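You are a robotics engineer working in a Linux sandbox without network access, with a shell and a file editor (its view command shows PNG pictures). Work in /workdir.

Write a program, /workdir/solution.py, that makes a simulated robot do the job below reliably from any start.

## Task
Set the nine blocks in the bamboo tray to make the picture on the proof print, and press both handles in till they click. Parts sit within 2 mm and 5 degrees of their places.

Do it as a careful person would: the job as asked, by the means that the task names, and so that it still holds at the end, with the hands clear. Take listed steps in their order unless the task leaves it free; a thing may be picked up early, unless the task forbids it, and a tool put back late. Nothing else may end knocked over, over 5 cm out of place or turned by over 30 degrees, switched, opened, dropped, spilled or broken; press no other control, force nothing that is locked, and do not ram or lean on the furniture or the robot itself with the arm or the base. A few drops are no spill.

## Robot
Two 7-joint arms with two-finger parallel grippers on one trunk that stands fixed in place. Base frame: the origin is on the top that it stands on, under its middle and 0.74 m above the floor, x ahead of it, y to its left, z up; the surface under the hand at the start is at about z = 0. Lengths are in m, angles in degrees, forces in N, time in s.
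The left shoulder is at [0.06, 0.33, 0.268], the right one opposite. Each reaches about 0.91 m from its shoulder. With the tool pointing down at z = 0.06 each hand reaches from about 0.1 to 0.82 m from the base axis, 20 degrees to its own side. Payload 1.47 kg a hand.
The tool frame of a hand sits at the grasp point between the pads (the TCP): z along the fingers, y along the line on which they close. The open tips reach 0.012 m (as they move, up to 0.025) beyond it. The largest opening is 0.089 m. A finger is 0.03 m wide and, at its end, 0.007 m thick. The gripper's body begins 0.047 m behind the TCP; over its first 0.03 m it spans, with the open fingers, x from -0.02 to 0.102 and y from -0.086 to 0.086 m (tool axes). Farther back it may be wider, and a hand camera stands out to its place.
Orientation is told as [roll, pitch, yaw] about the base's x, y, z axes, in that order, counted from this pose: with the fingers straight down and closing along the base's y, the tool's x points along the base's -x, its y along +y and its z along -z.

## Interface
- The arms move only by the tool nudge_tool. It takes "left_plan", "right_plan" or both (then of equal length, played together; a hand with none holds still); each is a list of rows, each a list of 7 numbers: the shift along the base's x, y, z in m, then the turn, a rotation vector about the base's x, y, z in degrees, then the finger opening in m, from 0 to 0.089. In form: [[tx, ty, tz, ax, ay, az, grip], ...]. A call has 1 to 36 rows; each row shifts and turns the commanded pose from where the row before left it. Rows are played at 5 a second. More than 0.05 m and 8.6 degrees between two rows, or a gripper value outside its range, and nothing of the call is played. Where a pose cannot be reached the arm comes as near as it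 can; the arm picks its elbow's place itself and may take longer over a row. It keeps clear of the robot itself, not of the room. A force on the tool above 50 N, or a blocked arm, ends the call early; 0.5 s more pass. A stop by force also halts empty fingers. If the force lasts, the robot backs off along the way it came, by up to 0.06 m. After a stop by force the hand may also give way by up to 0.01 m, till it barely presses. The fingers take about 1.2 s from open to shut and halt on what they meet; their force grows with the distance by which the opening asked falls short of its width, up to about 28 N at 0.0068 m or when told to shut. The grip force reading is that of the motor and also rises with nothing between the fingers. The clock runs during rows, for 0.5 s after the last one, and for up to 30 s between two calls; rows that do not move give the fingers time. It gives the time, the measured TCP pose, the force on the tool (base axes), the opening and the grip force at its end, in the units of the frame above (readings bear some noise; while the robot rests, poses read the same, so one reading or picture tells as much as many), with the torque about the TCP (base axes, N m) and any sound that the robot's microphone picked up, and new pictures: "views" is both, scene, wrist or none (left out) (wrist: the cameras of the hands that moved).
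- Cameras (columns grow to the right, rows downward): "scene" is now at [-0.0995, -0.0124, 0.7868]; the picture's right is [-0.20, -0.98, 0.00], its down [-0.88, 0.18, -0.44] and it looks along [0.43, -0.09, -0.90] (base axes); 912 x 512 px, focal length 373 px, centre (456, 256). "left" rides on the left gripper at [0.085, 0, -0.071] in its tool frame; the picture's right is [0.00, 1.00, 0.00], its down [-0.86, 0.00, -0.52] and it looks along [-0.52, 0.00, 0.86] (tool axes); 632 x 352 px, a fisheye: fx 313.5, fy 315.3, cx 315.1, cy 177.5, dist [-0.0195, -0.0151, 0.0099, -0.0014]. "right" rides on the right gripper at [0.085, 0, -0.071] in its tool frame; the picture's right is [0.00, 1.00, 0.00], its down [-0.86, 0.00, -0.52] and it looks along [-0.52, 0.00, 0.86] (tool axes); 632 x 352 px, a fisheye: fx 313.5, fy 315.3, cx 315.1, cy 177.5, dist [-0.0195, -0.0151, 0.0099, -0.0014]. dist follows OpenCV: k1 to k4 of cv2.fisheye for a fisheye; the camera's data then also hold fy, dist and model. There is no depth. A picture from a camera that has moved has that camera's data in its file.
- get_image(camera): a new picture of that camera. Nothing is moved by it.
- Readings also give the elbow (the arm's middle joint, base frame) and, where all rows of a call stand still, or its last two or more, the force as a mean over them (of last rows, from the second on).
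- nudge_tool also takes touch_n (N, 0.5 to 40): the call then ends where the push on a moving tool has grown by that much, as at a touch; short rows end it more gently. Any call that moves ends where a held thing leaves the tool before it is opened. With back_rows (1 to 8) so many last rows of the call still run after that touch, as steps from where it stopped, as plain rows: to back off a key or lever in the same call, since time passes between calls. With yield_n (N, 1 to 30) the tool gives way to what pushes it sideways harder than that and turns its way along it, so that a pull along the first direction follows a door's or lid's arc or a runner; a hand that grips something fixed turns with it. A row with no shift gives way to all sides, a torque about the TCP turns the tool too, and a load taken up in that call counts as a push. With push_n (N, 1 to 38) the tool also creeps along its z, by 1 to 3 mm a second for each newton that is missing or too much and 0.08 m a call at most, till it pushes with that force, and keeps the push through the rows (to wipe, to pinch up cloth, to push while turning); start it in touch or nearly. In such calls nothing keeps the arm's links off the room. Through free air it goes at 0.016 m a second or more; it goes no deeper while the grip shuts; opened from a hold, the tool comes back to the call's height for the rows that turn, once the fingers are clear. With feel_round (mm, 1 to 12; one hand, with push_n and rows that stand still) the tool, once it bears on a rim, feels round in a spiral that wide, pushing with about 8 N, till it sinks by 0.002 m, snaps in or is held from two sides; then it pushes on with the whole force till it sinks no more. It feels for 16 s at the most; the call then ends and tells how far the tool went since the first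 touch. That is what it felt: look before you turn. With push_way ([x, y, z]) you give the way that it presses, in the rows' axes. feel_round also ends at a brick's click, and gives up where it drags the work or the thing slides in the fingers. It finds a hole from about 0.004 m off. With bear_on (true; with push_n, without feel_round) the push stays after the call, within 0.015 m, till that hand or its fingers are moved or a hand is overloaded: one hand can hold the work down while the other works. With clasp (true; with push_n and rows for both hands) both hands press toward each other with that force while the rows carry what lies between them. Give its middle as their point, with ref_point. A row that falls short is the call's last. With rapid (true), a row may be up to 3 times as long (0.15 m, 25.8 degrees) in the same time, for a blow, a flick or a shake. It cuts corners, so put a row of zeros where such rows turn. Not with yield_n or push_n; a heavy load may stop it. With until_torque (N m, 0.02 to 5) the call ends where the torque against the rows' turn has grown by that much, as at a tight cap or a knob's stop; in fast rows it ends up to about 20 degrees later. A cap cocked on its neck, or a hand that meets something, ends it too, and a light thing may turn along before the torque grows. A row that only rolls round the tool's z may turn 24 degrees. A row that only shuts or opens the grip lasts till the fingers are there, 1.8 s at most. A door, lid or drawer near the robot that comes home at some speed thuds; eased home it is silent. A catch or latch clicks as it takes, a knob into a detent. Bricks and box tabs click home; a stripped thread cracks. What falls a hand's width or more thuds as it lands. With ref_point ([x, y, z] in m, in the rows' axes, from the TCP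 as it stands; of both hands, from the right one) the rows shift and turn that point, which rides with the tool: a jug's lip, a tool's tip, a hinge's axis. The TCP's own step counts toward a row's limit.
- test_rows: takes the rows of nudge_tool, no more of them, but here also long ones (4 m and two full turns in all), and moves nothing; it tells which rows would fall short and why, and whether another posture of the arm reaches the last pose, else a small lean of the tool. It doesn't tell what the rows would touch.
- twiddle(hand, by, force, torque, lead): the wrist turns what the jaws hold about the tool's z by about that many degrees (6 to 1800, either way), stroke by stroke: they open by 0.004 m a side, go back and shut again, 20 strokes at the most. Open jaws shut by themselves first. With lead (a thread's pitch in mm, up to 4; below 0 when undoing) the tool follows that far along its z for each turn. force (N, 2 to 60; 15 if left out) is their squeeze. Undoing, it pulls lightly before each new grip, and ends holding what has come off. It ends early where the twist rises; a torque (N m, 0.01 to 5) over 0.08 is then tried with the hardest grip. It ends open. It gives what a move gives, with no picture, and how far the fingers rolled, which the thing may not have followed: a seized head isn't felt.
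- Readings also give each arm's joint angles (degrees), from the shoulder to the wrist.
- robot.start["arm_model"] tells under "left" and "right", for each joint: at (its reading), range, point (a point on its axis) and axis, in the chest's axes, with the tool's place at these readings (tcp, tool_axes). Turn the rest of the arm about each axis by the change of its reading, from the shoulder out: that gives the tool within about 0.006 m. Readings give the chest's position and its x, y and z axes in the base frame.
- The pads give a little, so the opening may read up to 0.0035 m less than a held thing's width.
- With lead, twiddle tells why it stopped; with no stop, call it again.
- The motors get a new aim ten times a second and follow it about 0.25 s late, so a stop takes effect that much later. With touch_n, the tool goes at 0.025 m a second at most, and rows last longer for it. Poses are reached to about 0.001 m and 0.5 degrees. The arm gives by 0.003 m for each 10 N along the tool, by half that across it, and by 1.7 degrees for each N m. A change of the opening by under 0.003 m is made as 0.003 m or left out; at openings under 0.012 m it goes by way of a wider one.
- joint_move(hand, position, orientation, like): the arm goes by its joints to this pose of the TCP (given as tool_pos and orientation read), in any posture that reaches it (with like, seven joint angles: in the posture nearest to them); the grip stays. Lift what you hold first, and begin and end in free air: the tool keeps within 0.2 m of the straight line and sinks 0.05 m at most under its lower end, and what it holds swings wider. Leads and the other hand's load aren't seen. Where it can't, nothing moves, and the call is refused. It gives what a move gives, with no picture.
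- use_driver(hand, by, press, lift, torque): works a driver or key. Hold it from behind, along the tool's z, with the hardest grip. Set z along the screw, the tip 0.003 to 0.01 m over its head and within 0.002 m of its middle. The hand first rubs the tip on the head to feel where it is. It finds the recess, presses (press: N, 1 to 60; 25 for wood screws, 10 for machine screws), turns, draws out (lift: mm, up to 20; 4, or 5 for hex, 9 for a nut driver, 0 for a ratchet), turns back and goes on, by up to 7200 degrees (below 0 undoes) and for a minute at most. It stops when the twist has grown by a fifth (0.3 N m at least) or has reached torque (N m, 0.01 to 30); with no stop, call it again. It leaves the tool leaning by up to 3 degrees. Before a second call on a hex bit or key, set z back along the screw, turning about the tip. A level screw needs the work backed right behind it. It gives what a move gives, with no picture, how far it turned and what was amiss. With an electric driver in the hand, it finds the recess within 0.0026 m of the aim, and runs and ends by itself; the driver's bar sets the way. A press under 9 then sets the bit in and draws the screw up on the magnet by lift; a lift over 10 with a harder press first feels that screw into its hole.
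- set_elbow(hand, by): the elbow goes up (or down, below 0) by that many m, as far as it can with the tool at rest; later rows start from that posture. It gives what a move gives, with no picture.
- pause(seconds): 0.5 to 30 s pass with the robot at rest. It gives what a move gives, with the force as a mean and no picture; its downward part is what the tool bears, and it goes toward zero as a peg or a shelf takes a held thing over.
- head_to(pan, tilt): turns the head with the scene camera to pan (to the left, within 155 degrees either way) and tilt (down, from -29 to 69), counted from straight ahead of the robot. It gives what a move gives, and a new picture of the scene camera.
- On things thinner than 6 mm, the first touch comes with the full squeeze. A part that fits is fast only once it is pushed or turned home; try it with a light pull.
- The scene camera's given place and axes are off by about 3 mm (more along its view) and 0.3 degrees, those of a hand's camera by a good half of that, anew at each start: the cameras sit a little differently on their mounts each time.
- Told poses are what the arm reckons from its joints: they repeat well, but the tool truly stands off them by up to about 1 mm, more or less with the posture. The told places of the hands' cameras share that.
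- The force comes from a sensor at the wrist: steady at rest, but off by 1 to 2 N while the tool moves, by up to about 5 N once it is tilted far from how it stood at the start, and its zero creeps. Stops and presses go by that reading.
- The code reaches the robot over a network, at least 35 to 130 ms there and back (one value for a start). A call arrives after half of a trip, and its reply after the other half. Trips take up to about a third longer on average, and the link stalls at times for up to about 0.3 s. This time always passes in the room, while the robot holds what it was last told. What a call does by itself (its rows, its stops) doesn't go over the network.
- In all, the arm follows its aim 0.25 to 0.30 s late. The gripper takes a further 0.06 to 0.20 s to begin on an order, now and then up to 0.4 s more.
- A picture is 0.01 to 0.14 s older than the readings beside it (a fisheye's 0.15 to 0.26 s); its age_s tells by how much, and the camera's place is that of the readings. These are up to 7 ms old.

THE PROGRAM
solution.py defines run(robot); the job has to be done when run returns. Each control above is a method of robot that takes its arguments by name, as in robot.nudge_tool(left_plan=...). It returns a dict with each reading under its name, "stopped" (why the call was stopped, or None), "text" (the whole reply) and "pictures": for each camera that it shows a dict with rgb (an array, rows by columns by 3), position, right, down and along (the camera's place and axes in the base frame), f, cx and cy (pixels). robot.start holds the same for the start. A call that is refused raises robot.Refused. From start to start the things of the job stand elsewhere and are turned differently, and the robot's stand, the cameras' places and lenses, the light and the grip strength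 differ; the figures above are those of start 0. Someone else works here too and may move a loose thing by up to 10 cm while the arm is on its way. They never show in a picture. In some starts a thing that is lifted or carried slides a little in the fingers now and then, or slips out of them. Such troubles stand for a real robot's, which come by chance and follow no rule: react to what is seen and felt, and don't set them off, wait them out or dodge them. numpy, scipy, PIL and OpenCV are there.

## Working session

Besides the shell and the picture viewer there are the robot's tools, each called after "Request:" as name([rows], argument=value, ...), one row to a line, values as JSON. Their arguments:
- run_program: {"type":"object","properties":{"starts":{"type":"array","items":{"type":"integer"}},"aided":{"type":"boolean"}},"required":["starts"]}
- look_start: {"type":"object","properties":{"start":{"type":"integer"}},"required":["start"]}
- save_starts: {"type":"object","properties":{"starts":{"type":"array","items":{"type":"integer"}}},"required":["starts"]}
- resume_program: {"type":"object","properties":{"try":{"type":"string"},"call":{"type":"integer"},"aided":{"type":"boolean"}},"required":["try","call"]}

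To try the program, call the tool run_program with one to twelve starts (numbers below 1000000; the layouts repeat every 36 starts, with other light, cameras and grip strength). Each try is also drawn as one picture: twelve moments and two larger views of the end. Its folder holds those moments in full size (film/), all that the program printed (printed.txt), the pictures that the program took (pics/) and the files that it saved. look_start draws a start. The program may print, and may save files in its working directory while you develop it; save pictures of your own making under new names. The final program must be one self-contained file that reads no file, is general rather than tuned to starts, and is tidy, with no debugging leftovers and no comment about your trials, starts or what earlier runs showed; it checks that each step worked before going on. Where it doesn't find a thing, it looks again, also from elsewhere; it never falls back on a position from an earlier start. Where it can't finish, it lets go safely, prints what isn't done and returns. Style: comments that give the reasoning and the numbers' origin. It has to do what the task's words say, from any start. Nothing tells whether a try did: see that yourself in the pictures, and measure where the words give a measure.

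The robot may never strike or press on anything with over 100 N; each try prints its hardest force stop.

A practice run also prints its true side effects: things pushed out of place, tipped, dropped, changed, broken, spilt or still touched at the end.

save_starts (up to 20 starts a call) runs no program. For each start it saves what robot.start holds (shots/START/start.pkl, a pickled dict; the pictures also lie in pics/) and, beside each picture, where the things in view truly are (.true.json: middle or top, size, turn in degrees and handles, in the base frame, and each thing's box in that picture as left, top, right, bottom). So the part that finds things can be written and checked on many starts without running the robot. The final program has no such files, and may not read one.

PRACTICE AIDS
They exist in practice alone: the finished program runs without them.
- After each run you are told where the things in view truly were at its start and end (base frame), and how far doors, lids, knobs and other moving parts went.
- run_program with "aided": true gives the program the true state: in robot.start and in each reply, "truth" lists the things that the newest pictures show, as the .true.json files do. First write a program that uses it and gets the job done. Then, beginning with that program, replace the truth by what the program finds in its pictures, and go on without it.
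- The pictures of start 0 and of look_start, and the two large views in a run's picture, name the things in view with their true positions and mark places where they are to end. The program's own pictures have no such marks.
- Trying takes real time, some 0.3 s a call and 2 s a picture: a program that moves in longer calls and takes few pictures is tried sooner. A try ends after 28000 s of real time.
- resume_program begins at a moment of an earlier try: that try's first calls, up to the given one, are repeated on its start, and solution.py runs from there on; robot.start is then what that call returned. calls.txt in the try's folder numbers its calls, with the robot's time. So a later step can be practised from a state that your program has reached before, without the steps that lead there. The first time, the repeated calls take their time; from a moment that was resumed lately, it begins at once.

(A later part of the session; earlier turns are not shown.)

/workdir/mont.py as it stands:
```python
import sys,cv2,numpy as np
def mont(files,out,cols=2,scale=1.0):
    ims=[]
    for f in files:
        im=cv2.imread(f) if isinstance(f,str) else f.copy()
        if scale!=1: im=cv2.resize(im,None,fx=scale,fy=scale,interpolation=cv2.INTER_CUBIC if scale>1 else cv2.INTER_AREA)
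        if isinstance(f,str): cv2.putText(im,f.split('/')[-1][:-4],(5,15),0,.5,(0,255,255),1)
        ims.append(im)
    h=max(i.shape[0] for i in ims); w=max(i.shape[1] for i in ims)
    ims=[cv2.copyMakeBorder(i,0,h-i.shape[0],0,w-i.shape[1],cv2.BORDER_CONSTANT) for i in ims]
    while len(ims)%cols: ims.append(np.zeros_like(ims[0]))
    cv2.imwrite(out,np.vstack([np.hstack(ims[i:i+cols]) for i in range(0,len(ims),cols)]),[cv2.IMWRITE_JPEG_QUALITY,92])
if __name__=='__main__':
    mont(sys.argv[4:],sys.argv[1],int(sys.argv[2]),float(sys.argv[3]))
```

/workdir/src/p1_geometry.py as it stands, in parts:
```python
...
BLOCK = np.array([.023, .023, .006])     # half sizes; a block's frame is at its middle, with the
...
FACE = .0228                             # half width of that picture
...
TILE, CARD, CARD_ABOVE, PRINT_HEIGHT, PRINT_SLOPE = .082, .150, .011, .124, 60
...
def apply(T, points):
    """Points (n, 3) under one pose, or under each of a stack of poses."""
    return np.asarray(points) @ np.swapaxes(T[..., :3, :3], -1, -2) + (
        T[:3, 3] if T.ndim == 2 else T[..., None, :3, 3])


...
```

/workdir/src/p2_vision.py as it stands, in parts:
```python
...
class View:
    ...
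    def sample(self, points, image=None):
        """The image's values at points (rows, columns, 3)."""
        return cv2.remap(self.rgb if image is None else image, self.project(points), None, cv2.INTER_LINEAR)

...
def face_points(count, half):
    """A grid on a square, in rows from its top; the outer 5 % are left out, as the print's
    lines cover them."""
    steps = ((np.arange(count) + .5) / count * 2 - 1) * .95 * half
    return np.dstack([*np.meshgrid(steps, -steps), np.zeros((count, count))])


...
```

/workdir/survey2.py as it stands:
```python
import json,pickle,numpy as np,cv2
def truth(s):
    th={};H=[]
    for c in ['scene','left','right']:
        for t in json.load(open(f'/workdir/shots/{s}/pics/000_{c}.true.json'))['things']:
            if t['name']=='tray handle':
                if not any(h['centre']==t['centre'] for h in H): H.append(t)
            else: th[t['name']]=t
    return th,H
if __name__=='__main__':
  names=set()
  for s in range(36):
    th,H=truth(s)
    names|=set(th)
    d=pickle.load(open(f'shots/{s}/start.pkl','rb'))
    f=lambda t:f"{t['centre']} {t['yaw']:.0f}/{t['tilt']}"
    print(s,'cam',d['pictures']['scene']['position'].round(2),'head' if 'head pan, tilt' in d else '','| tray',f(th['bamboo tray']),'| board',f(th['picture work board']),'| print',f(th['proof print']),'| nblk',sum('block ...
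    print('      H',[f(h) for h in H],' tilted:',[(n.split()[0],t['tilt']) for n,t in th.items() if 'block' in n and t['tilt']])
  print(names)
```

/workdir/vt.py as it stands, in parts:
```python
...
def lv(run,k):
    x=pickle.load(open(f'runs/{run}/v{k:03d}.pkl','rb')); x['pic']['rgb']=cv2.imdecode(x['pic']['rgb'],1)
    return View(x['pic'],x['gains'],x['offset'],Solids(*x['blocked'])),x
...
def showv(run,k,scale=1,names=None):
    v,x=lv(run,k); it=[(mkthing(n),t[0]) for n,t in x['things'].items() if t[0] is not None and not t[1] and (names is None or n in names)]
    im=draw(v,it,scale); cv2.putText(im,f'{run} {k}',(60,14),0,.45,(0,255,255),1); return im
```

```bash
cd /workdir && cat src/p5_task.py dev.py exp7.py mk.sh; cat vt.py sv.py
```

```text
# ------------------------------------------------------------------------------------------
# The job
# ------------------------------------------------------------------------------------------
Grasp = collections.namedtuple('Grasp', 'cost at opening')       # at: the tool in the part's frame
Plan = collections.namedtuple('Plan', 'cost arm grasp')
USUAL_EFFORT = 150           # about what any move to a grasp costs
TRIES = 6                    # for each part


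def block_grasps():
    """By two sides, with the tips 5 mm over the block's foot, so that they stay 1 mm over the
    tray when it is seated. Leaning, narrow or off the middle only where need be."""
    return [Grasp(8 * abs(lean) + 5000 * abs(along) + 40 * (opening < .058),
                  turn(Z, yaw) @ pose((along, 0, -.001 + .0105 * np.sin(np.radians(abs(lean)))))
                  @ turn(Y, lean) @ pose(tip_reach(2 * BLOCK[0]) * Z, DOWN), opening)
            for yaw, lean, along, opening in itertools.product(
                range(0, 360, 90), (0, 12, -12, 24, -24), (0, .008, -.008), (.060, .053))]


class Job(Scene):
    # -- planning -------------------------------------------------------------------------
    def over(self, T, hand, back):
        """The pose from which the hand comes down on T, against the way back."""
        balls = moved_balls(T, hand)
        return shifted(T, back * max(CRUISE - (balls[:, 2] - balls[:, 3]).min(), 0) / back[2])

    def clearance(self, T, hand, back, solids):
        """The least gap round the hand on its last 7 cm to T."""
        poses = np.array([shifted(T, back * way) for way in (0, .005, .01, .02, .035, .05, .07)])
        return solids.gap(moved_balls(poses, hand)).min()

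    def access(self, arm, T, hand, back, part, seating=False):
        """The postures from which the arm can come down on T, and what each would cost."""
        room = self.room(arm, True)
        near = self.clearance(T, hand, back, TABLE + self.parts(part, *[self.tray, self.board] * seating))
        wide = self.clearance(T, hand, back, Solids(room.boxes[1:], np.vstack([room.balls, arm.column_balls()])))
        if near < FINGER_GAP or wide < .006:
            return np.zeros((0, 7)), np.zeros(0)
        above = self.over(T, hand, back)
        q, cost = arm.approach([above, T], room, hand)
        return q, (cost + 1e5 * max(.004 - near, 0) + 1e4 * max(.025 - wide, 0)
                   + self.shun(arm, T) + self.shun(arm, above))

    def seating_cost(self, arm, part, in_hand):
        """For each seat that is free: the cost of setting the part there."""
        hand = np.vstack([arm.hand_balls(part.release), moved_balls(in_hand, part.outline)])
        return [self.access(arm, self.tray.pose @ seat @ inv(in_hand), hand, Z, part, True)[1].min(initial=np.inf)
                for seat in part.seats]

    def plan(self, part):
        """The best arm and grasp. One that can't seat the part comes last: it only serves to
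        lay the part down where there is more room."""
        best = Plan(np.inf, None, None)
        for grasp in sorted(block_grasps(), key=lambda grasp: grasp.cost):
            for arm in self.arms:
                cost = grasp.cost + self.switching(arm)
                if cost + USUAL_EFFORT < best.cost:
                    T = part.pose @ grasp.at
                    cost += arm.effort(*self.access(arm, T, arm.hand_balls(grasp.opening), -T[:3, 2], part))
                if cost < best.cost:
                    cost += min(*self.seating_cost(arm, part, inv(grasp.at)), 1000)
                if cost < best.cost:
                    best = Plan(cost, arm, grasp)
        return best

    # -- taking a part --------------------------------------------------------------------
    def pick(self, part):
        """Go over the part, and down once two pictures on the way show it where it was planned."""
        for _ in range(5):
            self.find(part)
            _, arm, grasp = self.plan(part)
            if arm is None:
                raise Trouble(f'there is no room to take the {part.name}')
            T = part.pose @ grasp.at
            self.park(self.other(arm))
            self.go(arm, self.over(T, arm.hand_balls(grasp.opening), -T[:3, 2]), T)
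            self.grip(arm, grasp.opening)
            if self.sees_at(arm, part, grasp, T):
                T = part.pose @ grasp.at
                self.line(arm, T @ pose(-.03 * Z), .012)
                if self.sees_at(arm, part, grasp, T):
                    return self.close_on(arm, part, grasp)
            self.rise(arm)
        raise Trouble(f'the {part.name} was never where it had been seen')

    def sees_at(self, arm, part, grasp, planned):
        view = self.snap(arm)
        if part.seen_in is not view:
            self.setbacks.append((arm, planned))
            part.missing = True
            return False
        T = part.pose @ grasp.at
        off, turned = apart(T, planned)
        return off < .02 and turned < 15 and len(self.access(arm, T, arm.hand_balls(), -T[:3, 2], part)[0]) > 0

    def close_on(self, arm, part, grasp):
        T = part.pose @ grasp.at
        self.line(arm, T @ pose(-.022 * Z))
        self.steer(arm, T, .003, touch_n=4)
        if apart(arm.tool, T)[0] > .003:
            self.setbacks.append((arm, T))
            raise Trouble(f'a finger landed on something beside the {part.name}')
        self.grip(arm, max(part.width - .012, 0))
        if abs(arm.width - part.width) > .003:
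            self.grip(arm, grasp.opening)
            self.setbacks.append((arm, T))
            raise Trouble(f'the fingers missed the {part.name}')
        arm.load, part.in_hand = part, inv(grasp.at) @ pose((0, 0, 0))
        self.line(arm, shifted(arm.aim, -.015 * arm.aim[:3, 2]), .005)
        self.rise(arm)
        self.holds(arm)
        return arm

    def holds(self, arm):
        """Raise Trouble if the load has gone from the fingers."""
        part = arm.load
        if arm.width < part.width - .005:
            self.let_go(arm, OPEN)
            part.missing = True
            raise Trouble(f'the {part.name} slipped out of the fingers')

    def let_go(self, arm, opening):
        part, arm.load = arm.load, None
        part.pose, part.in_hand, part.blur = arm.tool @ part.in_hand, None, np.inf
        self.grip(arm, opening)

    # -- seating it -----------------------------------------------------------------------
    def look_at_load(self, arm):
        """One picture of both the load and the tray, so that the camera's errors drop out."""
        part, view = arm.load, self.snap(arm)
        self.holds(arm)
        T, support, _ = part.fit(part.pose, [view], self.screens(part), (.005, .002, .002, .3, 5, .5), .005, arm.tool[:3, :3])
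        if support < .5:
            raise Trouble(f'the {part.name} is not seen in the fingers')
        part.pose, part.in_hand = T, inv(arm.tool) @ T
        return view

    def touch_down(self, arm, T, below):
        """Come down on T, in steps that take out the tool's offset, and on till it touches."""
        for height in (.007, .0045, .002):
            self.steer(arm, shifted(T, height * Z), .004, touch_n=6)
        self.steer(arm, shifted(T, -below * Z), .001, touch_n=3)
        self.holds(arm)

    def seat(self, arm):
        part = arm.load
        costs = self.seating_cost(arm, part, part.in_hand)
        if min(costs) == np.inf:
            raise Trouble(f'the {part.name} cannot be seated from this grasp')
        seat = part.seats[np.argmin(costs)]
        T = self.tray.pose @ seat @ inv(part.in_hand)
        self.go(arm, self.over(T, arm.hand_balls(), Z), T)
        self.look_at_load(arm)
        # It is first set on the rim, on purpose. There its height over the tray is known, and so
        # one picture tells how far it is off.
        on_rim = pose(part.depth * Z) @ seat
        T = self.tray.pose @ on_rim @ inv(part.in_hand) @ pose(.0025 * Y)
        self.line(arm, shifted(T, .012 * Z), .01, touch_n=6)
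        self.touch_down(arm, T, .004)
        for _ in range(6):
            rim = arm.tool[2, 3]
            view = self.look_at_load(arm)
            height = apply(inv(self.tray.pose) @ part.pose, part.outline[:, :3])[:, 2].min()
            part.pose = pose(view.at_height(part.pose[:3, 3], part.pose[2, 3] - height), part.pose[:3, :3])
            part.in_hand = inv(arm.tool) @ part.pose
            off = difference(part.pose, self.tray.pose @ on_rim)
            self.report(arm, part, off, height)
            T = varied(part.pose, off * (1, 1, 0, 0, 0, 1)) @ inv(part.in_hand)
            self.line(arm, shifted(arm.aim, .004 * Z))
            self.touch_down(arm, T, part.depth + .003)
            if arm.tool[2, 3] < rim - .6 * part.depth:
                break
        else:
            raise Trouble(f'the {part.name} does not go in')
        self.let_go(arm, part.release)
        self.line(arm, shifted(arm.aim, .03 * Z), .006)
        self.snap(arm)
        self.rise(arm)
        if self.sits(part, seat):
            part.seat = seat

    def report(self, *a):
        pass

    def sits(self, part, seat):
        off = difference(self.tray.pose @ seat, part.pose)
        return not part.missing and np.linalg.norm(off[:2]) < .0018 and np.degrees(np.linalg.norm(off[3:])) < 3.5

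    def set_all(self, parts):
        failures = collections.Counter()
        while todo := [part for part in parts if part.seat is None and failures[part] < TRIES]:
            # From right to left, so that the arms change over once; awkward parts wait for more room.
            todo.sort(key=lambda part: (part.missing, failures[part], 0 if part.missing else part.pose[1, 3]))
            part = next((part for part in todo if not part.missing and self.plan(part).cost < 450), todo[0])
            try:
                self.seat(self.pick(part))
            except Trouble:
                for arm in self.arms:
                    if arm.load:
                        return
                    self.rise(arm)
            failures[part] += 1

# ======================= development hooks (not part of the final program) =======================
import pickle, time, sys
np.set_printoptions(precision=3, suppress=True, linewidth=220)
LOG = open('log.txt', 'w')
COL = 'blue white yellow green red orange teal purple pink'.split()
S = {}
def log(*a):
    print('%6.1f' % S.get('t', 0), *a, file=LOG, flush=True)
def dd(A, B): return np.round(difference(A, B) * [1e3, 1e3, 1e3, 57.3, 57.3, 57.3], 1)
def short(t):
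    n = t.name
    return COL[(int(n[13]) - 1) * 3 + int(n[-1]) - 1] if n.startswith('block') else n
def ps(T): return '(%.4f %.4f %.4f y%.1f t%.1f)' % (*T[:3, 3], np.degrees(np.arctan2(T[1, 0], T[0, 0])), tilt(T[:3, 2]))
def truth_err(t, T):
    tr = S.get('truth') or []
    key = {'print': None, 'tray': 'bamboo tray', 'board': None}.get(t.name, 'tray handle' if 'handle' in t.name else short(t) + ' picture block')
    c = [x for x in tr if x['name'] == key]
    if not c: return ''
    x = min(c, key=lambda x: np.linalg.norm(x['centre'] - T[:3, 3]))
    e = (T[:3, 3] - x['centre'] - (.008 * Z if t.name == 'tray' else 0)) * 1e3
    return 'err %.1f %.1f %.1f yaw %.1f tilt %.0f' % (*e, (np.degrees(np.arctan2(T[1, 0], T[0, 0])) - x['yaw'] + 90) % 180 - 90, x['tilt'])
_call = Mover.call
def call(self, control, **a):
    S['n'] = S.get('n', 0) + 1
    try: r = _call(self, control, **a)
    except Trouble as e:
        log('  REFUSED', S['n'], control, e, {k: np.round(v, 3) for k, v in a.items() if 'plan' not in k and k != 'hand'}, 'from', self.left.q, self.right.q); raise
    S['t'] = r['time']; S['last'] = r
    if r.get('truth'): S['truth'] = r['truth']
    extra = [l for l in r['text'].split('\n') if 'heard' in l or 'short' in l]
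    if (r['stopped'] and 'touch' not in str(r['stopped'])) or extra: log('  call', S['n'], control, r['stopped'], extra)
    return r
Mover.call = call
_take = Scene.take_in
def take_in(self, arm, picture):
    k = S['k'] = S.get('k', -1) + 1
    before = {t: (t.pose, t.missing) for t in self.things}; t0 = time.process_time()
    v = _take(self, arm, picture); v.k = k
    ch = []
    for t in self.things:
        p, m = before.get(t, (None, True))
        if t.missing and not m: ch.append('LOST ' + short(t))
        elif not t.missing and t.in_hand is None and t.seat is None and (m or apart(p, t.pose)[0] > .006):
            ch.append(('found ' if m else 'MOVED %.0f ' % (1e3 * apart(p, t.pose)[0])) + short(t) + ps(t.pose) + truth_err(t, t.pose))
    log('view', k, 'call', S.get('n', 0), arm.side, 'eye', v.eye, '%.1fs' % (time.process_time() - t0), *ch)
    pickle.dump(dict(pic={a: (cv2.imencode('.png', b)[1] if a == 'rgb' else b) for a, b in picture.items()}, gains=self.gains[arm], offset=self.offsets[arm], side=arm.side, tool=arm.tool, width=arm.width,
                     blocked=(v.blocked.boxes, v.blocked.balls), truth=S.get('truth'),
                     things={short(t): (t.pose, t.missing, t.in_hand, t.seat) for t in self.things}), open('v%03d.pkl' % k, 'wb'))
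    return v
Scene.take_in = take_in
_snap = Scene.snap
def snap(self, arm):
    self.call('pause', seconds=.5); S['n'] += 1
    r = self.robot.get_image(camera=arm.side)
    if r.get('truth'): S['truth'] = r['truth']
    return self.take_in(arm, r['pictures'][arm.side])
Scene.snap = snap
_init = Trouble.__init__
def tinit(self, *a):
    Exception.__init__(self, *a); log('  TROUBLE', *a)
Trouble.__init__ = tinit
def wrap(name, before=None, after=None):
    f = getattr(Job, name)
    def g(self, *a, **k):
        if before: before(self, *a)
        r = f(self, *a, **k)
        if after: after(self, r, *a)
        return r
    setattr(Job, name, g)
def gs(g): return 'cost %.0f yaw %.0f lean %.0f at %s open %.3f' % (g.cost, np.degrees(np.arctan2(g.at[1, 1], g.at[0, 1])), tilt(-g.at[:3, 2]), g.at[:3, 3], g.opening)
wrap('pick', before=lambda s, p: log('== PICK', short(p)))
wrap('close_on', before=lambda s, a, p, g: log('  close_on', a.side, short(p), ps(p.pose), truth_err(p, p.pose), gs(g)), after=lambda s, r, a, p, g: log('  held width', a.width))
wrap('touch_down', after=lambda s, r, a, T, b: log('  touch z %.4f' % a.tool[2, 3], 'off', dd(T, a.tool), 'F', a.force, S['last']['stopped'] is not None))
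def _lb(s, a): S['ih'] = a.load.in_hand
wrap('look_at_load', before=_lb, after=lambda s, r, a: log('  in hand change', dd(S['ih'], a.load.in_hand), truth_err(a.load, a.load.pose), 'tray', ps(s.tray.pose), s.tray.seen_in is r))
wrap('report', before=lambda s, a, p, off, h: log('  OFF', np.round(off * [1e3, 1e3, 1e3, 57.3, 57.3, 57.3], 2), 'height %.1f' % (h * 1e3)))
wrap('sits', after=lambda s, r, p, seat: log('  SITS', short(p), r, dd(s.tray.pose @ seat, p.pose), truth_err(p, p.pose)))
def run(robot):
    s=Job(robot)
    s.read_print(); s.survey()
    for t in s.things:
        try: s.find(t)
        except Trouble as e: print(e)
    s.set_all(s.blocks)
    print('time',S['t'],'views',S['k'],'not seated',[short(t) for t in s.blocks if t.seat is None])
python3 build.py solution.py src/p1_geometry.py src/p2_vision.py src/p3_motion.py src/p4_scene.py src/p5_task.py dev.py $1 && python3 -c "import ast;ast.parse(open('solution.py').read())"
import pickle,time,glob,numpy as np,cv2,sys
np.set_printoptions(precision=3,suppress=True,linewidth=200)
for p in('p1_geometry','p2_vision','p3_motion'): exec(compile(open(f'/workdir/src/{p}.py').read(),p,'exec'))
from survey2 import truth
from mont import mont
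Arm.spread_postures=lambda s:None
def arms(s):
    d=pickle.load(open(f'shots/{s%36}/start.pkl','rb')); return d,{k:Arm(k,d) for k in('left','right')}
def mkview(pic,last,A,side,gains=(1,1,1),err=(0,0,0)):
    for a in A.values(): a.read(last)
    o=A['left' if side=='right' else 'right']; a=A[side]
    own=Solids(moved_boxes(a.tool,[(T,h+.002) for T,h in finger_boxes(a.width)]),moved_balls(a.tool,finger_balls(a.width)[finger_balls(a.width)[:,3]>0]))
    return View(pic,gains,err,own+o.solids()+MAST+Solids(balls=np.vstack([x.column_balls() for x in A.values()]+[a.arm_balls(a.q)[0][0][:13]])))
def draw(view,items,scale=2,others=Solids()):
    im=cv2.resize(np.uint8(np.clip(view.rgb[...,::-1],0,255)),None,fx=scale,fy=scale,interpolation=cv2.INTER_CUBIC)
    for th,T in items:
        ch,_=th.visible(T,view,others); P,_,_=th.sightlines(T,view,ch)
        for u in (view.project(P)+.5)*scale-.5: cv2.circle(im,(int(u[0]*16),int(u[1]*16)),12,(0,255,0),-1,cv2.LINE_AA,4)
    return im
def best(th,guesses,view,others=Solids(),sup=None,reach=.005):
    r=[th.check(T,view,others,sup,reach) for T in guesses]
    return max(r,key=lambda x:x[1]) if r else (None,0,0)
def true_print(th):
    p=th['proof print']; return flat(*p['centre'][:2],0,p['yaw'])@pose((.003,-.0965+.0695,.124))@turn(X,60)
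def dd(A,B): return np.round(difference(A,B)*[1e3,1e3,1e3,57.3,57.3,57.3],1)
def tiles_from(view,T,n=48):
    return [Block(r,c,view.sample(apply(T,face_points(n,TILE/2)+[(c-1)*TILE,(1-r)*TILE,0]))) for r in range(3) for c in range(3)]
COL='blue white yellow green red orange teal purple pink'.split()
def loadrun(run):
    s=int(run.split('start')[1]); d,A=arms(s); V=[]
    for f in sorted(glob.glob(run+'/v*.pkl')):
        x=pickle.load(open(f,'rb')); V.append((f.split('/')[-1][:-4],mkview(x['pic'],x['last'],A,x['side'],white_balance(d['pictures'][x['side']]['rgb']))))
    return s,V

def true_sup(th):
    t=th['picture work board']; B=flat(*t['centre'][:2],HOLDER_TOP,t['yaw'])@pose((.29,0,0)); t=th['bamboo tray']; G=flat(*t['centre'][:2],TRAY_TOP,t['yaw'])
    return Solids([(pose((0,0,-.5)),np.array([2,2,.5])),(B@pose((-.29,0,BOARD[2]-HOLDER_TOP)),BOARD-[.003,.003,0]),(B@pose((0,0,-.005)),HOLDER-[.003,.026,0]),(G@pose((0,0,-.012)),TRAY-[.003,.003,0])])
def load1(s,n):
    d,A=arms(s); x=pickle.load(open(f'runs/009_start{s}/{n}.pkl','rb')); return mkview(x['pic'],x['last'],A,x['side'],white_balance(d['pictures'][x['side']]['rgb']))
def lv(run,k):
    x=pickle.load(open(f'runs/{run}/v{k:03d}.pkl','rb')); x['pic']['rgb']=cv2.imdecode(x['pic']['rgb'],1)
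    return View(x['pic'],x['gains'],x['offset'],Solids(*x['blocked'])),x
def mkthing(n):
    return {'print':Print,'tray':make_tray,'board':make_board}[n]() if n in('print','tray','board') else Handle(1) if 'handle' in n else Block(*divmod(COL.index(n),3),np.ones((48,48,3)))
def showv(run,k,scale=1,names=None):
    v,x=lv(run,k); it=[(mkthing(n),t[0]) for n,t in x['things'].items() if t[0] is not None and not t[1] and (names is None or n in names)]
    im=draw(v,it,scale); cv2.putText(im,f'{run} {k}',(60,14),0,.45,(0,255,255),1); return im
from vt import *
# sv.py run cols scale k...
mont([showv(sys.argv[1],int(k),float(sys.argv[3])) for k in sys.argv[4:]],'tmp/a.jpg',int(sys.argv[2]))
```

```bash
cd /workdir && cut -c1-260 runs/012_start13/log.txt | head -170
```

```text
   0.0 view 0 call 0 left eye [0.28  0.528 0.408] 4.1s
   0.0 view 1 call 0 right eye [0.377 0.043 0.327] 6.2s found print(0.5857 0.0825 0.1257 y-89.7 t60.0) found red(0.4818 0.4078 0.0068 y-124.2 t1.6) found purple(0.4569 0.2774 0.0125 y-162.4 t12.8) found handle 1(0.4245 -0.1857 0.0070 y64.3 t90.0)
  23.8 view 2 call 9 left eye [0.307 0.115 0.325] 2.2s
  31.0 view 3 call 13 left eye [ 0.23  -0.227  0.324] 4.0s found board(0.3107 -0.1901 0.0210 y-90.3 t0.0) found handle 2(0.3262 -0.2502 0.0279 y103.2 t7.9)err 0.2 0.8 -0.1 yaw 0.2 tilt 8
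  42.4 view 4 call 18 left eye [ 0.46  -0.325  0.324] 2.0s
  48.7 view 5 call 21 left eye [ 0.204 -0.187  0.324] 2.3s found green(0.1314 -0.1348 0.0087 y-177.9 t5.0)err 1.4 -0.8 2.7 yaw -0.9 tilt 0 found orange(0.1137 0.0185 0.0059 y-152.3 t0.4)err 0.7 -1.5 -0.1 yaw -0.3 tilt 0 found teal(0.2404 -0.1048 0.0176 y82.2 t
  54.4 view 6 call 24 left eye [ 0.373 -0.163  0.325] 2.4s found tray(0.3160 0.0983 0.0268 y-90.0 t0.2)err 1.0 -1.7 -0.2 yaw -0.0 tilt 0
  60.3 view 7 call 27 left eye [0.412 0.169 0.324] 0.6s found white(0.1770 0.3908 0.0149 y9.9 t19.2)err 3.0 -2.2 0.9 yaw -0.1 tilt 19 found yellow(0.3601 0.4623 0.0135 y-71.0 t15.4)err 1.1 -1.7 0.5 yaw 1.0 tilt 16 found pink(0.2141 0.3233 0.0146 y-3.8 t1.5)err
  64.0 view 8 call 30 left eye [0.187 0.087 0.324] 0.7s
  68.1 view 9 call 33 left eye [0.388 0.243 0.325] 0.4s
  74.1 view 10 call 37 left eye [ 0.28  -0.217  0.296] 0.5s
  79.5 view 11 call 41 left eye [ 0.456 -0.336  0.296] 0.3s
  83.4 view 12 call 44 left eye [ 0.186 -0.21   0.296] 0.6s
  87.9 view 13 call 47 left eye [ 0.309 -0.16   0.297] 0.9s found blue(0.3701 -0.0632 0.0183 y171.8 t4.2)err -0.9 -1.2 1.3 yaw -1.2 tilt 0
  87.9 == PICK green
 100.6 view 14 call 53 left eye [ 0.119 -0.053  0.178] 1.1s MOVED 16 handle 1(0.4195 -0.1756 0.0177 y-110.3 t90.0)err -3.5 2.4 -0.3 yaw 72.7 tilt 90
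 104.7 view 15 call 56 left eye [ 0.125 -0.046  0.128] 0.2s
 104.7   close_on left green (0.1302 -0.1310 0.0064 y-177.3 t1.1) err 0.2 3.0 0.4 yaw -0.3 tilt 0 cost 0 yaw 180 lean 0 at [0.    0.    0.022] open 0.060
 112.7   held width 0.0461
 122.3 view 16 call 66 left eye [0.232 0.158 0.184] 0.3s
 122.3   in hand change [-1.4  0.2  1.  -0.   0.5  0.1] err -0.5 -0.0 -0.8 yaw 0.1 tilt 1 tray (0.3141 0.1010 0.0267 y-90.0 t0.2) True
 129.7   call 71 nudge_tool stopped in row 5 (left hand): the force on the tool changed by as much as was asked; the commanded pose now lies on the row's line, as far along as the tool got []
 129.7   touch z 0.0555 off [ 0.3  1.  -0.9  0.   0.  -0.2] F [-0.2  0.4  0.2] True
 130.8 view 17 call 73 left eye [0.229 0.164 0.125] 0.2s
 130.8   in hand change [ 0.4 -0.1 -0.4 -0.   0.4  0.1] err -1.2 0.4 -0.5 yaw -0.2 tilt 1 tray (0.3148 0.1007 0.0259 y-89.9 t0.1) True
 130.8   OFF [ 0.66 -3.74 -0.22 -0.12 -0.41  0.32] height 0.2
 136.9   call 78 nudge_tool stopped in row 8 (left hand): the force on the tool changed by as much as was asked; the commanded pose now lies on the row's line, as far along as the tool got []
 136.9   touch z 0.0518 off [ 0.1  0.1 -3.7 -0.1  0.1 -0.2] F [-0.7  0.3  0.1] True
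 140.8 view 18 call 82 left eye [0.231 0.16  0.152] 0.2s
 142.4   SITS green True [-0.1 -0.3  0.2 -0.2 -0.6 -0.1] err -1.6 0.9 -0.2 yaw -0.1 tilt 0
 142.4 == PICK teal
 149.6 view 19 call 88 left eye [ 0.155 -0.089  0.175] 0.2s
 152.4 view 20 call 91 left eye [ 0.155 -0.09   0.139] 0.2s
 152.4   close_on left teal (0.2384 -0.1033 0.0173 y81.9 t0.8) err -1.6 0.7 0.3 yaw -0.1 tilt 0 cost 0 yaw -0 lean 0 at [0.    0.    0.022] open 0.060
 159.9   held width 0.0461
 166.3   call 98 joint_move stopped (left hand): the held thing left the tool; the commanded pose is now the measured one []
 166.3   TROUBLE the left arm stopped on its way: stopped (left hand): the held thing left the tool; the commanded pose is now the measured one
 168.6 view 21 call 101 left eye [0.338 0.161 0.183] 0.1s
 170.5   TROUBLE the block in row 3, column 1 slipped out of the fingers
 170.5 == PICK blue
 177.6 view 22 call 107 left eye [ 0.359 -0.14   0.177] 0.5s LOST blue
 181.6 view 23 call 110 left eye [ 0.481 -0.067  0.296] 2.4s found blue(0.3734 -0.0616 0.0227 y174.1 t13.5)err 2.4 0.4 5.7 yaw 1.1 tilt 0 MOVED 6 handle 2(0.3306 -0.2471 0.0277 y104.1 t8.1)err 4.6 3.9 -0.3 yaw 1.1 tilt 8
 188.8 view 24 call 115 left eye [ 0.328 -0.136  0.185] 0.4s
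 191.7 view 25 call 118 left eye [ 0.354 -0.144  0.141] 0.5s
 191.7   close_on left blue (0.3715 -0.0629 0.0173 y173.0 t0.8) err 0.5 -0.9 0.3 yaw 0.0 tilt 0 cost 0 yaw -0 lean 0 at [0.    0.    0.022] open 0.060
 199.9   held width 0.0461
 202.2   call 124 joint_move stopped (left hand): the held thing left the tool; the commanded pose is now the measured one []
 202.2   TROUBLE the left arm stopped on its way: stopped (left hand): the held thing left the tool; the commanded pose is now the measured one
 204.8 view 26 call 127 left eye [0.46  0.163 0.183] 0.5s LOST white
 207.0   TROUBLE the block in row 1, column 1 slipped out of the fingers
 207.0 == PICK orange
 214.9 view 27 call 133 left eye [0.097 0.057 0.194] 0.4s
 222.2 view 28 call 138 left eye [0.236 0.1   0.145] 0.2s
 225.3 view 29 call 141 left eye [0.228 0.083 0.087] 0.2s
 225.3   close_on left orange (0.1164 0.0225 0.0061 y-152.6 t0.3) err 3.4 2.5 0.1 yaw -0.6 tilt 0 cost 192 yaw 90 lean 24 at [-0.01   0.     0.025] open 0.060
 233.4   held width 0.0461
 236.6 view 30 call 149 left eye [0.314 0.156 0.146] 1.5s LOST handle 2
 236.6   in hand change [-1.   0.1  2.  -0.   0.1 -0. ] err 0.6 2.5 -0.6 yaw 0.1 tilt 0 tray (0.3156 0.1018 0.0262 y-90.1 t0.4) True
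 245.2   call 154 nudge_tool stopped in row 5 (left hand): the force on the tool changed by as much as was asked; the commanded pose now lies on the row's line, as far along as the tool got []
 245.2   touch z 0.0583 off [ 0.6  0.   0.3  0.2 -0.1  0. ] F [-0.9  0.   0.5] True
 246.3 view 31 call 156 left eye [0.317 0.159 0.089] 3.3s LOST tray LOST board
 246.3   in hand change [-0.3 -0.1  0.6 -0.  -0.6  0.1] err -0.1 2.0 -1.4 yaw -0.0 tilt 1 tray (0.3156 0.1018 0.0262 y-90.1 t0.4) False
 246.3   OFF [-2.37 -1.19 -0.26  0.44  0.2  -0.07] height -0.5
 254.8   call 161 nudge_tool stopped in row 5 (left hand): the force on the tool changed by as much as was asked; the commanded pose now lies on the row's line, as far along as the tool got []
 254.8   touch z 0.0581 off [-0.  -0.  -0.2  0.   0.   0.1] F [-0.3  0.3  0. ] True
 255.9 view 32 call 163 left eye [0.315 0.158 0.089] 3.0s found blue(0.3770 0.1230 0.0319 y-122.6 t0.2)err -0.0 2.0 -1.1 yaw 0.4 tilt 0
 255.9   in hand change [-0.8  0.   1.4 -0.  -0.2  0. ] err 0.5 1.5 -2.0 yaw -0.0 tilt 1 tray (0.3156 0.1018 0.0262 y-90.1 t0.4) False
 255.9   OFF [ 0.04 -1.28 -0.36  0.69  0.22 -0.06] height -1.2
 263.7   call 168 nudge_tool stopped in row 4 (left hand): the force on the tool changed by as much as was asked; the commanded pose now lies on the row's line, as far along as the tool got []
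 263.7   touch z 0.0585 off [ 0.2 -0.   0.4 -0.1  0.   0.1] F [-0.6 -0.2  0.3] True
 264.8 view 33 call 170 left eye [0.315 0.156 0.089] 2.3s found tray(0.3158 0.1021 0.0263 y-89.7 t0.3)err 0.8 2.1 -0.7 yaw 0.3 tilt 0
 264.8   in hand change [-1.5  0.4  1.  -0.   0.2 -0.1] err 1.1 2.0 -0.8 yaw 0.0 tilt 0 tray (0.3158 0.1021 0.0263 y-89.7 t0.3) True
 264.8   OFF [-0.02  1.88 -0.19  0.46 -0.03  0.25] height -0.1
 272.2   call 175 nudge_tool stopped in row 6 (left hand): the force on the tool changed by as much as was asked; the commanded pose now lies on the row's line, as far along as the tool got []
 272.2   touch z 0.0570 off [ 0.5  0.2 -1.4 -0.2 -0.   0.2] F [-0.4  0.2 -0.5] True
 273.3 view 34 call 177 left eye [0.315 0.159 0.087] 2.3s
 273.3   in hand change [-0.2 -0.3  0.4 -0.  -0.2  0.1] err 0.4 2.0 -1.3 yaw -0.6 tilt 0 tray (0.3158 0.1021 0.0263 y-89.7 t0.3) False
 273.3   OFF [-0.28 -3.5  -0.37  0.91  0.02 -0.1 ] height -1.7
 280.6   call 182 nudge_tool stopped in row 4 (left hand): the force on the tool changed by as much as was asked; the commanded pose now lies on the row's line, as far along as the tool got []
 280.6   touch z 0.0581 off [-0.   0.4  1.  -0.1  0.1  0.2] F [-0.3  0.1  0. ] True
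 281.7 view 35 call 184 left eye [0.315 0.155 0.089] 2.4s
 281.7   in hand change [-2.3 -0.   3.  -0.   0.1  0. ] err 0.2 2.1 -1.0 yaw -0.0 tilt 1 tray (0.3158 0.1021 0.0263 y-89.7 t0.3) False
 281.7   OFF [-0.13  2.   -0.36  0.6   0.32  0.3 ] height -0.5
 289.3   call 189 nudge_tool stopped in row 6 (left hand): the force on the tool changed by as much as was asked; the commanded pose now lies on the row's line, as far along as the tool got []
 289.3   touch z 0.0576 off [ 0.5  0.4 -0.8  0.2  0.1 -0.4] F [-0.8  0.7 -0.4] True
 290.4 view 36 call 191 left eye [0.316 0.158 0.089] 2.6s
 290.4   in hand change [-1.  -0.1  1.  -0.  -0.2  0. ] err 0.4 2.1 -1.8 yaw -0.1 tilt 1 tray (0.3156 0.1022 0.0262 y-89.8 t0.3) True
 290.4   OFF [-0.58 -1.23 -0.42  0.68  0.37  0.34] height -1.1
 297.7   call 196 nudge_tool stopped in row 3 (left hand): the force on the tool changed by as much as was asked; the commanded pose now lies on the row's line, as far along as the tool got []
 297.7   touch z 0.0584 off [-0.6  0.   0.7 -0.1  0.1 -0.4] F [-0.7  0.1  0. ] True
 297.7   TROUBLE the block in row 2, column 3 does not go in
```

```bash
cd /workdir && grep -v "stopped in row" runs/012_start0/log.txt | cut -c1-230 | head -100; cat t_all.py t_rep.py; ls runs | tr '\n' ' '
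```

```text
   0.0 view 0 call 0 left eye [0.262 0.307 0.406] 4.8s found print(0.5311 0.0106 0.1251 y-90.2 t59.9)
   0.0 view 1 call 0 right eye [ 0.376 -0.021  0.373] 4.9s found red(0.4185 0.1469 0.0081 y-172.9 t3.9) found handle 1(0.3453 -0.3158 0.0069 y-50.4 t90.0)
  19.0 view 2 call 7 left eye [0.221 0.028 0.272] 3.2s
  26.8 view 3 call 11 left eye [ 0.203 -0.254  0.324] 5.8s found tray(0.2652 -0.0497 0.0270 y-89.9 t0.0)err 0.2 0.3 0.0 yaw 0.1 tilt 0 found board(0.2600 -0.3393 0.0208 y-90.1 t0.2) found green(0.2433 -0.2113 0.0184 y83.2 t4.8)err
  36.4 view 4 call 14 left eye [ 0.45  -0.327  0.324] 0.7s
  41.8 view 5 call 17 left eye [ 0.197 -0.208  0.324] 1.5s found blue(-0.0075 -0.2022 0.0064 y150.8 t0.4)err 2.5 -0.2 0.4 yaw -0.2 tilt 0 found white(0.3162 0.1299 0.0168 y-159.7 t1.6)err 1.2 -1.1 -0.2 yaw -0.7 tilt 0 found yellow
  46.5 view 6 call 20 left eye [ 0.423 -0.132  0.322] 0.8s
  51.0 view 7 call 23 left eye [0.357 0.111 0.323] 0.6s found pink(0.2926 0.2580 0.0170 y-6.2 t3.9)err 1.6 -1.0 -0.0 yaw -1.2 tilt 0
  54.9 view 8 call 26 left eye [0.178 0.077 0.322] 0.6s
  58.4 view 9 call 29 left eye [0.436 0.238 0.323] 0.3s
  62.2 view 10 call 32 left eye [ 0.341 -0.227  0.295] 0.8s
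  66.5 view 11 call 35 left eye [ 0.474 -0.341  0.295] 0.6s
  70.9 view 12 call 38 left eye [ 0.19  -0.187  0.296] 0.9s
  75.4 view 13 call 41 left eye [ 0.307 -0.16   0.295] 1.1s
  80.2 view 14 call 44 left eye [0.409 0.197 0.295] 0.8s found purple(0.2086 0.3033 0.0167 y-63.2 t21.2)err 2.6 0.3 0.7 yaw -0.2 tilt 21
  80.2 == PICK teal
  80.2   TROUBLE the left arm has no posture for it
  80.2 == PICK green
  92.2 view 15 call 50 left eye [ 0.236 -0.133  0.181] 0.3s
  95.2 view 16 call 53 left eye [ 0.251 -0.128  0.135] 0.1s
  95.2   close_on left green (0.2418 -0.2130 0.0160 y82.8 t0.4) err -1.2 -1.0 -1.0 yaw -0.2 tilt 0 cost 0 yaw -90 lean 0 at [0.    0.    0.022] open 0.060
 102.8   held width 0.046
 109.4 view 17 call 62 left eye [ 0.267 -0.074  0.182] 0.8s MOVED 6 orange(0.1432 0.1290 0.0141 y13.3 t0.4)err -1.8 4.0 -2.9 yaw 0.3 tilt 0
 109.4   in hand change [ 0.5 -0.  -1.  -0.  -0.7  0.1] err 0.3 0.3 -0.1 yaw 0.0 tilt 0 tray (0.2649 -0.0491 0.0264 y-90.1 t0.1) True
 116.9   touch z 0.0546 off [ 0.2  0.3  0.8  0.3 -0.  -0.2] F [-0.2 -0.2  0.5] True
 118.0 view 18 call 69 left eye [ 0.262 -0.072  0.123] 0.1s
 118.0   in hand change [ 0.6  0.2 -0.2 -0.   0.6  0.1] err 0.4 -0.3 0.3 yaw -0.3 tilt 1 tray (0.2650 -0.0493 0.0263 y-90.0 t0.1) True
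 118.0   OFF [ 2.6  -0.75 -0.2   0.42  0.07  0.31] height 0.8
 123.9   touch z 0.0507 off [ 0.2 -0.6 -3.9  0.5 -0.  -0.3] F [ 0.1 -0.1  0. ] True
 127.8 view 19 call 78 left eye [ 0.265 -0.073  0.149] 0.5s LOST green
 129.6   SITS green False [ 0.1 -0.5  0.3  0.1 -0.  -0.3] err 0.2 0.3 -0.4 yaw -0.3 tilt 0
 129.6 == PICK blue
 129.6   TROUBLE the left arm has no posture for it
 129.6 == PICK orange
 136.8 view 20 call 84 left eye [0.123 0.21  0.175] 0.7s MOVED 6 orange(0.1444 0.1228 0.0136 y13.1 t0.1)err -0.6 -2.2 -3.4 yaw 0.1 tilt 0
 140.2 view 21 call 87 left eye [0.125 0.205 0.134] 0.4s
 140.2   close_on left orange (0.1445 0.1228 0.0139 y12.8 t0.9) err -0.5 -2.2 -3.1 yaw -0.2 tilt 0 cost 0 yaw -0 lean 0 at [0.    0.    0.022] open 0.060
 148.5   held width 0.046
 155.9 view 22 call 96 left eye [ 0.349 -0.109  0.182] 1.0s found green(0.2639 0.0104 0.0286 y-90.2 t0.3)err -1.1 0.4 -0.4 yaw -0.2 tilt 0
 155.9   in hand change [ 1.5 -0.6 -2.8  0.   0.5 -0.1] err -1.0 0.2 0.5 yaw -0.1 tilt 1 tray (0.2634 -0.0495 0.0268 y-90.0 t0.2) True
 164.3   touch z 0.0527 off [-0.2  0.6  0.2 -0.1 -0.1 -0. ] F [0.1 0.  0.3] True
 165.4 view 23 call 103 left eye [ 0.347 -0.111  0.12 ] 0.2s
 165.4   in hand change [ 1.  -0.2 -0.5  0.   0.4 -0. ] err 0.3 0.7 0.6 yaw -0.0 tilt 1 tray (0.2639 -0.0494 0.0265 y-90.0 t0.2) True
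 165.4   OFF [ 0.32  1.86 -0.26  0.17  0.49 -0.  ] height 0.7
 173.0   TROUBLE the block in row 2, column 3 slipped out of the fingers
 174.4 == PICK white
 181.7 view 24 call 115 left eye [0.348 0.051 0.175] 0.7s
 185.0 view 25 call 118 left eye [0.342 0.058 0.143] 0.5s
 185.0   close_on left white (0.3151 0.1305 0.0176 y-159.4 t2.8) err 0.1 -0.5 0.6 yaw -0.4 tilt 0 cost 0 yaw -0 lean 0 at [0.    0.    0.022] open 0.060
 193.2   held width 0.046
 197.3 view 26 call 127 left eye [ 0.408 -0.049  0.181] 0.9s LOST purple
 197.3   in hand change [-0.6 -0.9 -0.   0.1 -2.9 -0.2] err -0.0 0.4 0.9 yaw -0.1 tilt 3 tray (0.2637 -0.0492 0.0267 y-90.0 t0.2) True
 204.7   touch z 0.0564 off [ 0.6 -0.3  1.4 -0.3 -0.3  0. ] F [ 0.3 -0.4  0.2] True
 205.8 view 27 call 134 left eye [ 0.404 -0.052  0.129] 0.7s
 205.8   in hand change [ 0.1  0.3 -0.   0.1  0.  -0.1] err 0.5 0.6 0.9 yaw 0.1 tilt 0 tray (0.2639 -0.0495 0.0267 y-90.0 t0.2) True
 205.8   OFF [ 0.46  2.93 -0.23  0.24  0.34 -0.12] height 1.2
 212.6   touch z 0.0523 off [ 0.4 -0.4 -4.1  0.   0.   0.1] F [ 0.3 -0.2  0.4] True
 216.5 view 28 call 143 left eye [ 0.405 -0.049  0.155] 0.8s
 218.7   SITS white True [ 1.2 -0.3  0.7  0.  -2.3 -0.6] err 0.1 0.2 -0.0 yaw -0.6 tilt 0
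 218.7 == PICK red
 223.8 view 29 call 148 left eye [0.491 0.161 0.174] 0.4s
 228.0 view 30 call 152 left eye [0.494 0.162 0.173] 0.7s MOVED 7 yellow(0.2274 0.1494 0.0197 y49.4 t6.6)err 5.4 -1.6 2.7 yaw -83.6 tilt 0
 232.6 view 31 call 156 left eye [0.494 0.157 0.175] 0.7s MOVED 6 yellow(0.2225 0.1482 0.0162 y42.0 t0.7)err 0.5 -2.8 -0.8 yaw 89.0 tilt 0
 237.0 view 32 call 160 left eye [0.496 0.161 0.173] 0.6s
 241.4 view 33 call 164 left eye [0.491 0.161 0.175] 0.4s
 241.4   TROUBLE the block in row 2, column 2 was never where it had been seen
 241.4 == PICK yellow
 249.8 view 34 call 169 left eye [0.274 0.093 0.175] 0.5s
 252.9 view 35 call 172 left eye [0.274 0.099 0.143] 0.3s
 252.9   close_on left yellow (0.2247 0.1482 0.0169 y42.1 t1.0) err 2.7 -2.8 -0.1 yaw 89.1 tilt 0 cost 40 yaw 180 lean 0 at [0.    0.008 0.022] open 0.060
 260.9   held width 0.046
 266.0 view 36 call 181 left eye [ 0.248 -0.11   0.182] 0.8s found orange(0.2662 -0.1111 0.0298 y-90.1 t3.3)err 0.2 -0.1 0.8 yaw -0.1 tilt 0
 266.0   TROUBLE the block in row 1, column 3 is not seen in the fingers
from vt import *
import multiprocessing as mp
cv2.setNumThreads(1)
W=sys.argv[2]
def one(run):
    s,V=loadrun(run); th,H=truth(s); out=[]
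    P=Print(); pv=[v for n,v in V if 'print' in n][0]
    P.pose,q,sh=P.check(true_print(th),pv,Solids(),None,.005); blocks=tiles_from(pv,P.pose)
    oth=P.solids(); tray=make_tray(); board=make_board(); h=Handle(1); sup=true_sup(th)
    for n,v in V:
        if 'print' in n: continue
        t0=time.time(); top=TopView(v,.022,oth); t1=time.time()
        for thing,key in((tray,'bamboo tray'),(board,'picture work board'))*('p' in W):
            T,q,sh=best(thing,thing.guesses(v,top),v,oth,sup,.008); t=th[key]
            G=flat(*t['centre'][:2],thing.height,t['yaw'])@pose((.29*(thing is board),0,0))
            if thing is tray and apart(G,T)[1]>90: G=G@turn(Z,180)
            out.append((thing.name,s,n,q,sh,dd(G,T),v.sees(G[None,:3,3],oth)[0],v.pixel(G[:3,3]),T))
        t2=time.time()
        g=block_guesses(v,top,blocks) if 'b' in W else 0; t3=time.time()
        for b,c in zip(blocks*('b' in W),COL):
            t=th[c+' picture block']; G=flat(*t['centre'],t['yaw']); vis=v.sees(apply(G,lattice((-.02,.02),(-.02,.02),[.006])),oth).all()
            T,q,sh=best(b,g[b],v,oth,sup)
            if T is not None: e=dd(G,T); e[3]=round(tilt(T[:3,2])-t['tilt'],1); e[4]=t['tilt']; e[5]=round((np.degrees(np.arctan2(T[1,0],T[0,0]))-t['yaw']+180)%360-180,1)
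            else: e=np.full(6,np.nan)
            out.append((c,s,n,q,sh,e,vis,v.pixel(G[:3,3]),T))
        t4=time.time()
        if 'h' not in W: t5=t4; continue
        res=sorted([h.check(T,v,oth,sup,.005) for T in h.guesses(v,top)],key=lambda r:-r[1])
        for t in H:
            c=np.array(t['centre']); near=[r for r in res if np.linalg.norm(r[0][:3,3]-c)<.035]
            vis=v.sees(c+lattice((-.03,.03),(-.03,.03),[0]),oth).all()
            if near: T,q,sh=near[0]; e=np.r_[np.round((T[:3,3]-c)*1e3,1),round(tilt(T[:3,2])-t['tilt'],1),t['tilt'],0]
            else: T,q,sh,e=None,0,0,np.full(6,np.nan)
            out.append(('handle',s,n,q,sh,e,vis,v.pixel(c),T))
        far=[r for r in res if all(np.linalg.norm(r[0][:3,3]-t['centre'])>=.035 for t in H)]
        if far and len(H)==2: out.append(('nohandle',s,n,far[0][1],far[0][2],np.r_[far[0][0][:3,3],0,0,0],False,v.pixel(far[0][0][:3,3]),far[0][0]))
        t5=time.time()
    if run.endswith('start1'): print(run,'times',np.diff([t0,t1,t2,t3,t4,t5]).round(2),flush=True)
    return out
if __name__=='__main__':
    runs=sorted(glob.glob('runs/009_*'))[:int(sys.argv[1])]
    with mp.Pool(2) as p: R=sum(p.map(one,runs,1),[])
    pickle.dump(R,open('tmp/R.pkl','wb'))
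import pickle,numpy as np,sys
np.set_printoptions(precision=1,suppress=True,linewidth=200)
R=pickle.load(open('tmp/R.pkl','rb')); thr=float(sys.argv[1]); show=sys.argv[2:]
def wrong(r):
    e=r[5]
    if r[0] in('tray','board'): return np.abs(e[:3]).max()>6 or abs(e[5])>2
    return np.abs(e[:3]).max()>7 or abs(e[5])>8 or abs(e[3])>(20 if r[0]=='handle' else 9)
for n in dict.fromkeys(r[0] for r in R):
    rs=[r for r in R if r[0]==n]
    if n=='nohandle': print(n,np.sort([r[3] for r in rs])[::-1][:10].round(2).tolist()); continue
    acc=[r for r in rs if r[3]>thr]; good=[r for r in acc if not wrong(r)]; vis=[r for r in rs if r[6] and r[7]<.0014]
    cl=np.array([r[5] for r in good if r[7]<.00075]).reshape(-1,6)
    print('%-7s vis %d found %d | acc %d wrong %d | q good %.2f/%.2f | rms'%(n,len(vis),sum(r[3]>thr and not wrong(r) for r in vis),len(acc),len(acc)-len(good),np.percentile([r[3] for r in good],10),np.median([r[3] for r in good])),np.sqrt(np.mean([r[5]**2 for r in good],0))[[0,1,2,3,5]],'close',len(cl),np.sqrt(np.mean(cl**2,0))[[0,1,2,3,5]] if len(cl) else '')
    if n in show or 'all' in show:
        for r in rs:
            if (r[3]>thr and wrong(r)) or (r[6] and r[7]<.0014 and r[3]<=thr): print('     ',r[1],r[2],'q %.2f sh %.2f'%r[3:5],r[5],r[6],'px %.2f'%(r[7]*1e3))
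002_start1 004_start0 005_start0 006_start1 007_start0 007_start21 008_start0 009_start1 009_start10 009_start13 009_start14 009_start19 009_start20 009_start25 009_start3 009_start31 009_start32 009_start8 009_start9 010_start0 010_start13 010_start9 011_start0 012_start0 012_start13 
```

```bash
cd /workdir && export OMP_NUM_THREADS=1 && cat > t_c1.py <<'E'
from vt import *
run='012_start0'
def tilesimg(v,T): return [v.sample(apply(T,face_points(48,TILE/2)+[(c-1)*TILE,(1-r)*TILE,0])) for r in range(3) for c in range(3)]
rows=[]
for k in (0,1,2):
    v,x=lv(run,k); rows.append(np.hstack(tilesimg(v,x['things']['print'][0])))
th,H=truth(0)
r=[]
for k,n in((19,'green'),(29,'red'),(30,'yellow'),(34,'yellow'),(35,'yellow'),(15,'green'),(20,'orange'),(24,'white'),(28,'white')):
    v,x=lv(run,k); T=x['things'][n][0]; r.append(v.sample(apply(T,face_points(48,FACE)+BLOCK[2]*Z)))
rows.append(np.hstack(r))
im=np.uint8(np.clip(np.vstack(rows)[...,::-1],0,255)); im=cv2.resize(im,None,fx=2.9,fy=2.9,interpolation=cv2.INTER_CUBIC)
b=np.hstack([showv(run,k,1)[:, :626] for k in(29,34)])
cv2.imwrite('tmp/a.jpg',np.vstack([im[:,:1252],b]))
E
python3 t_c1.py
```

```text
(no output)
```

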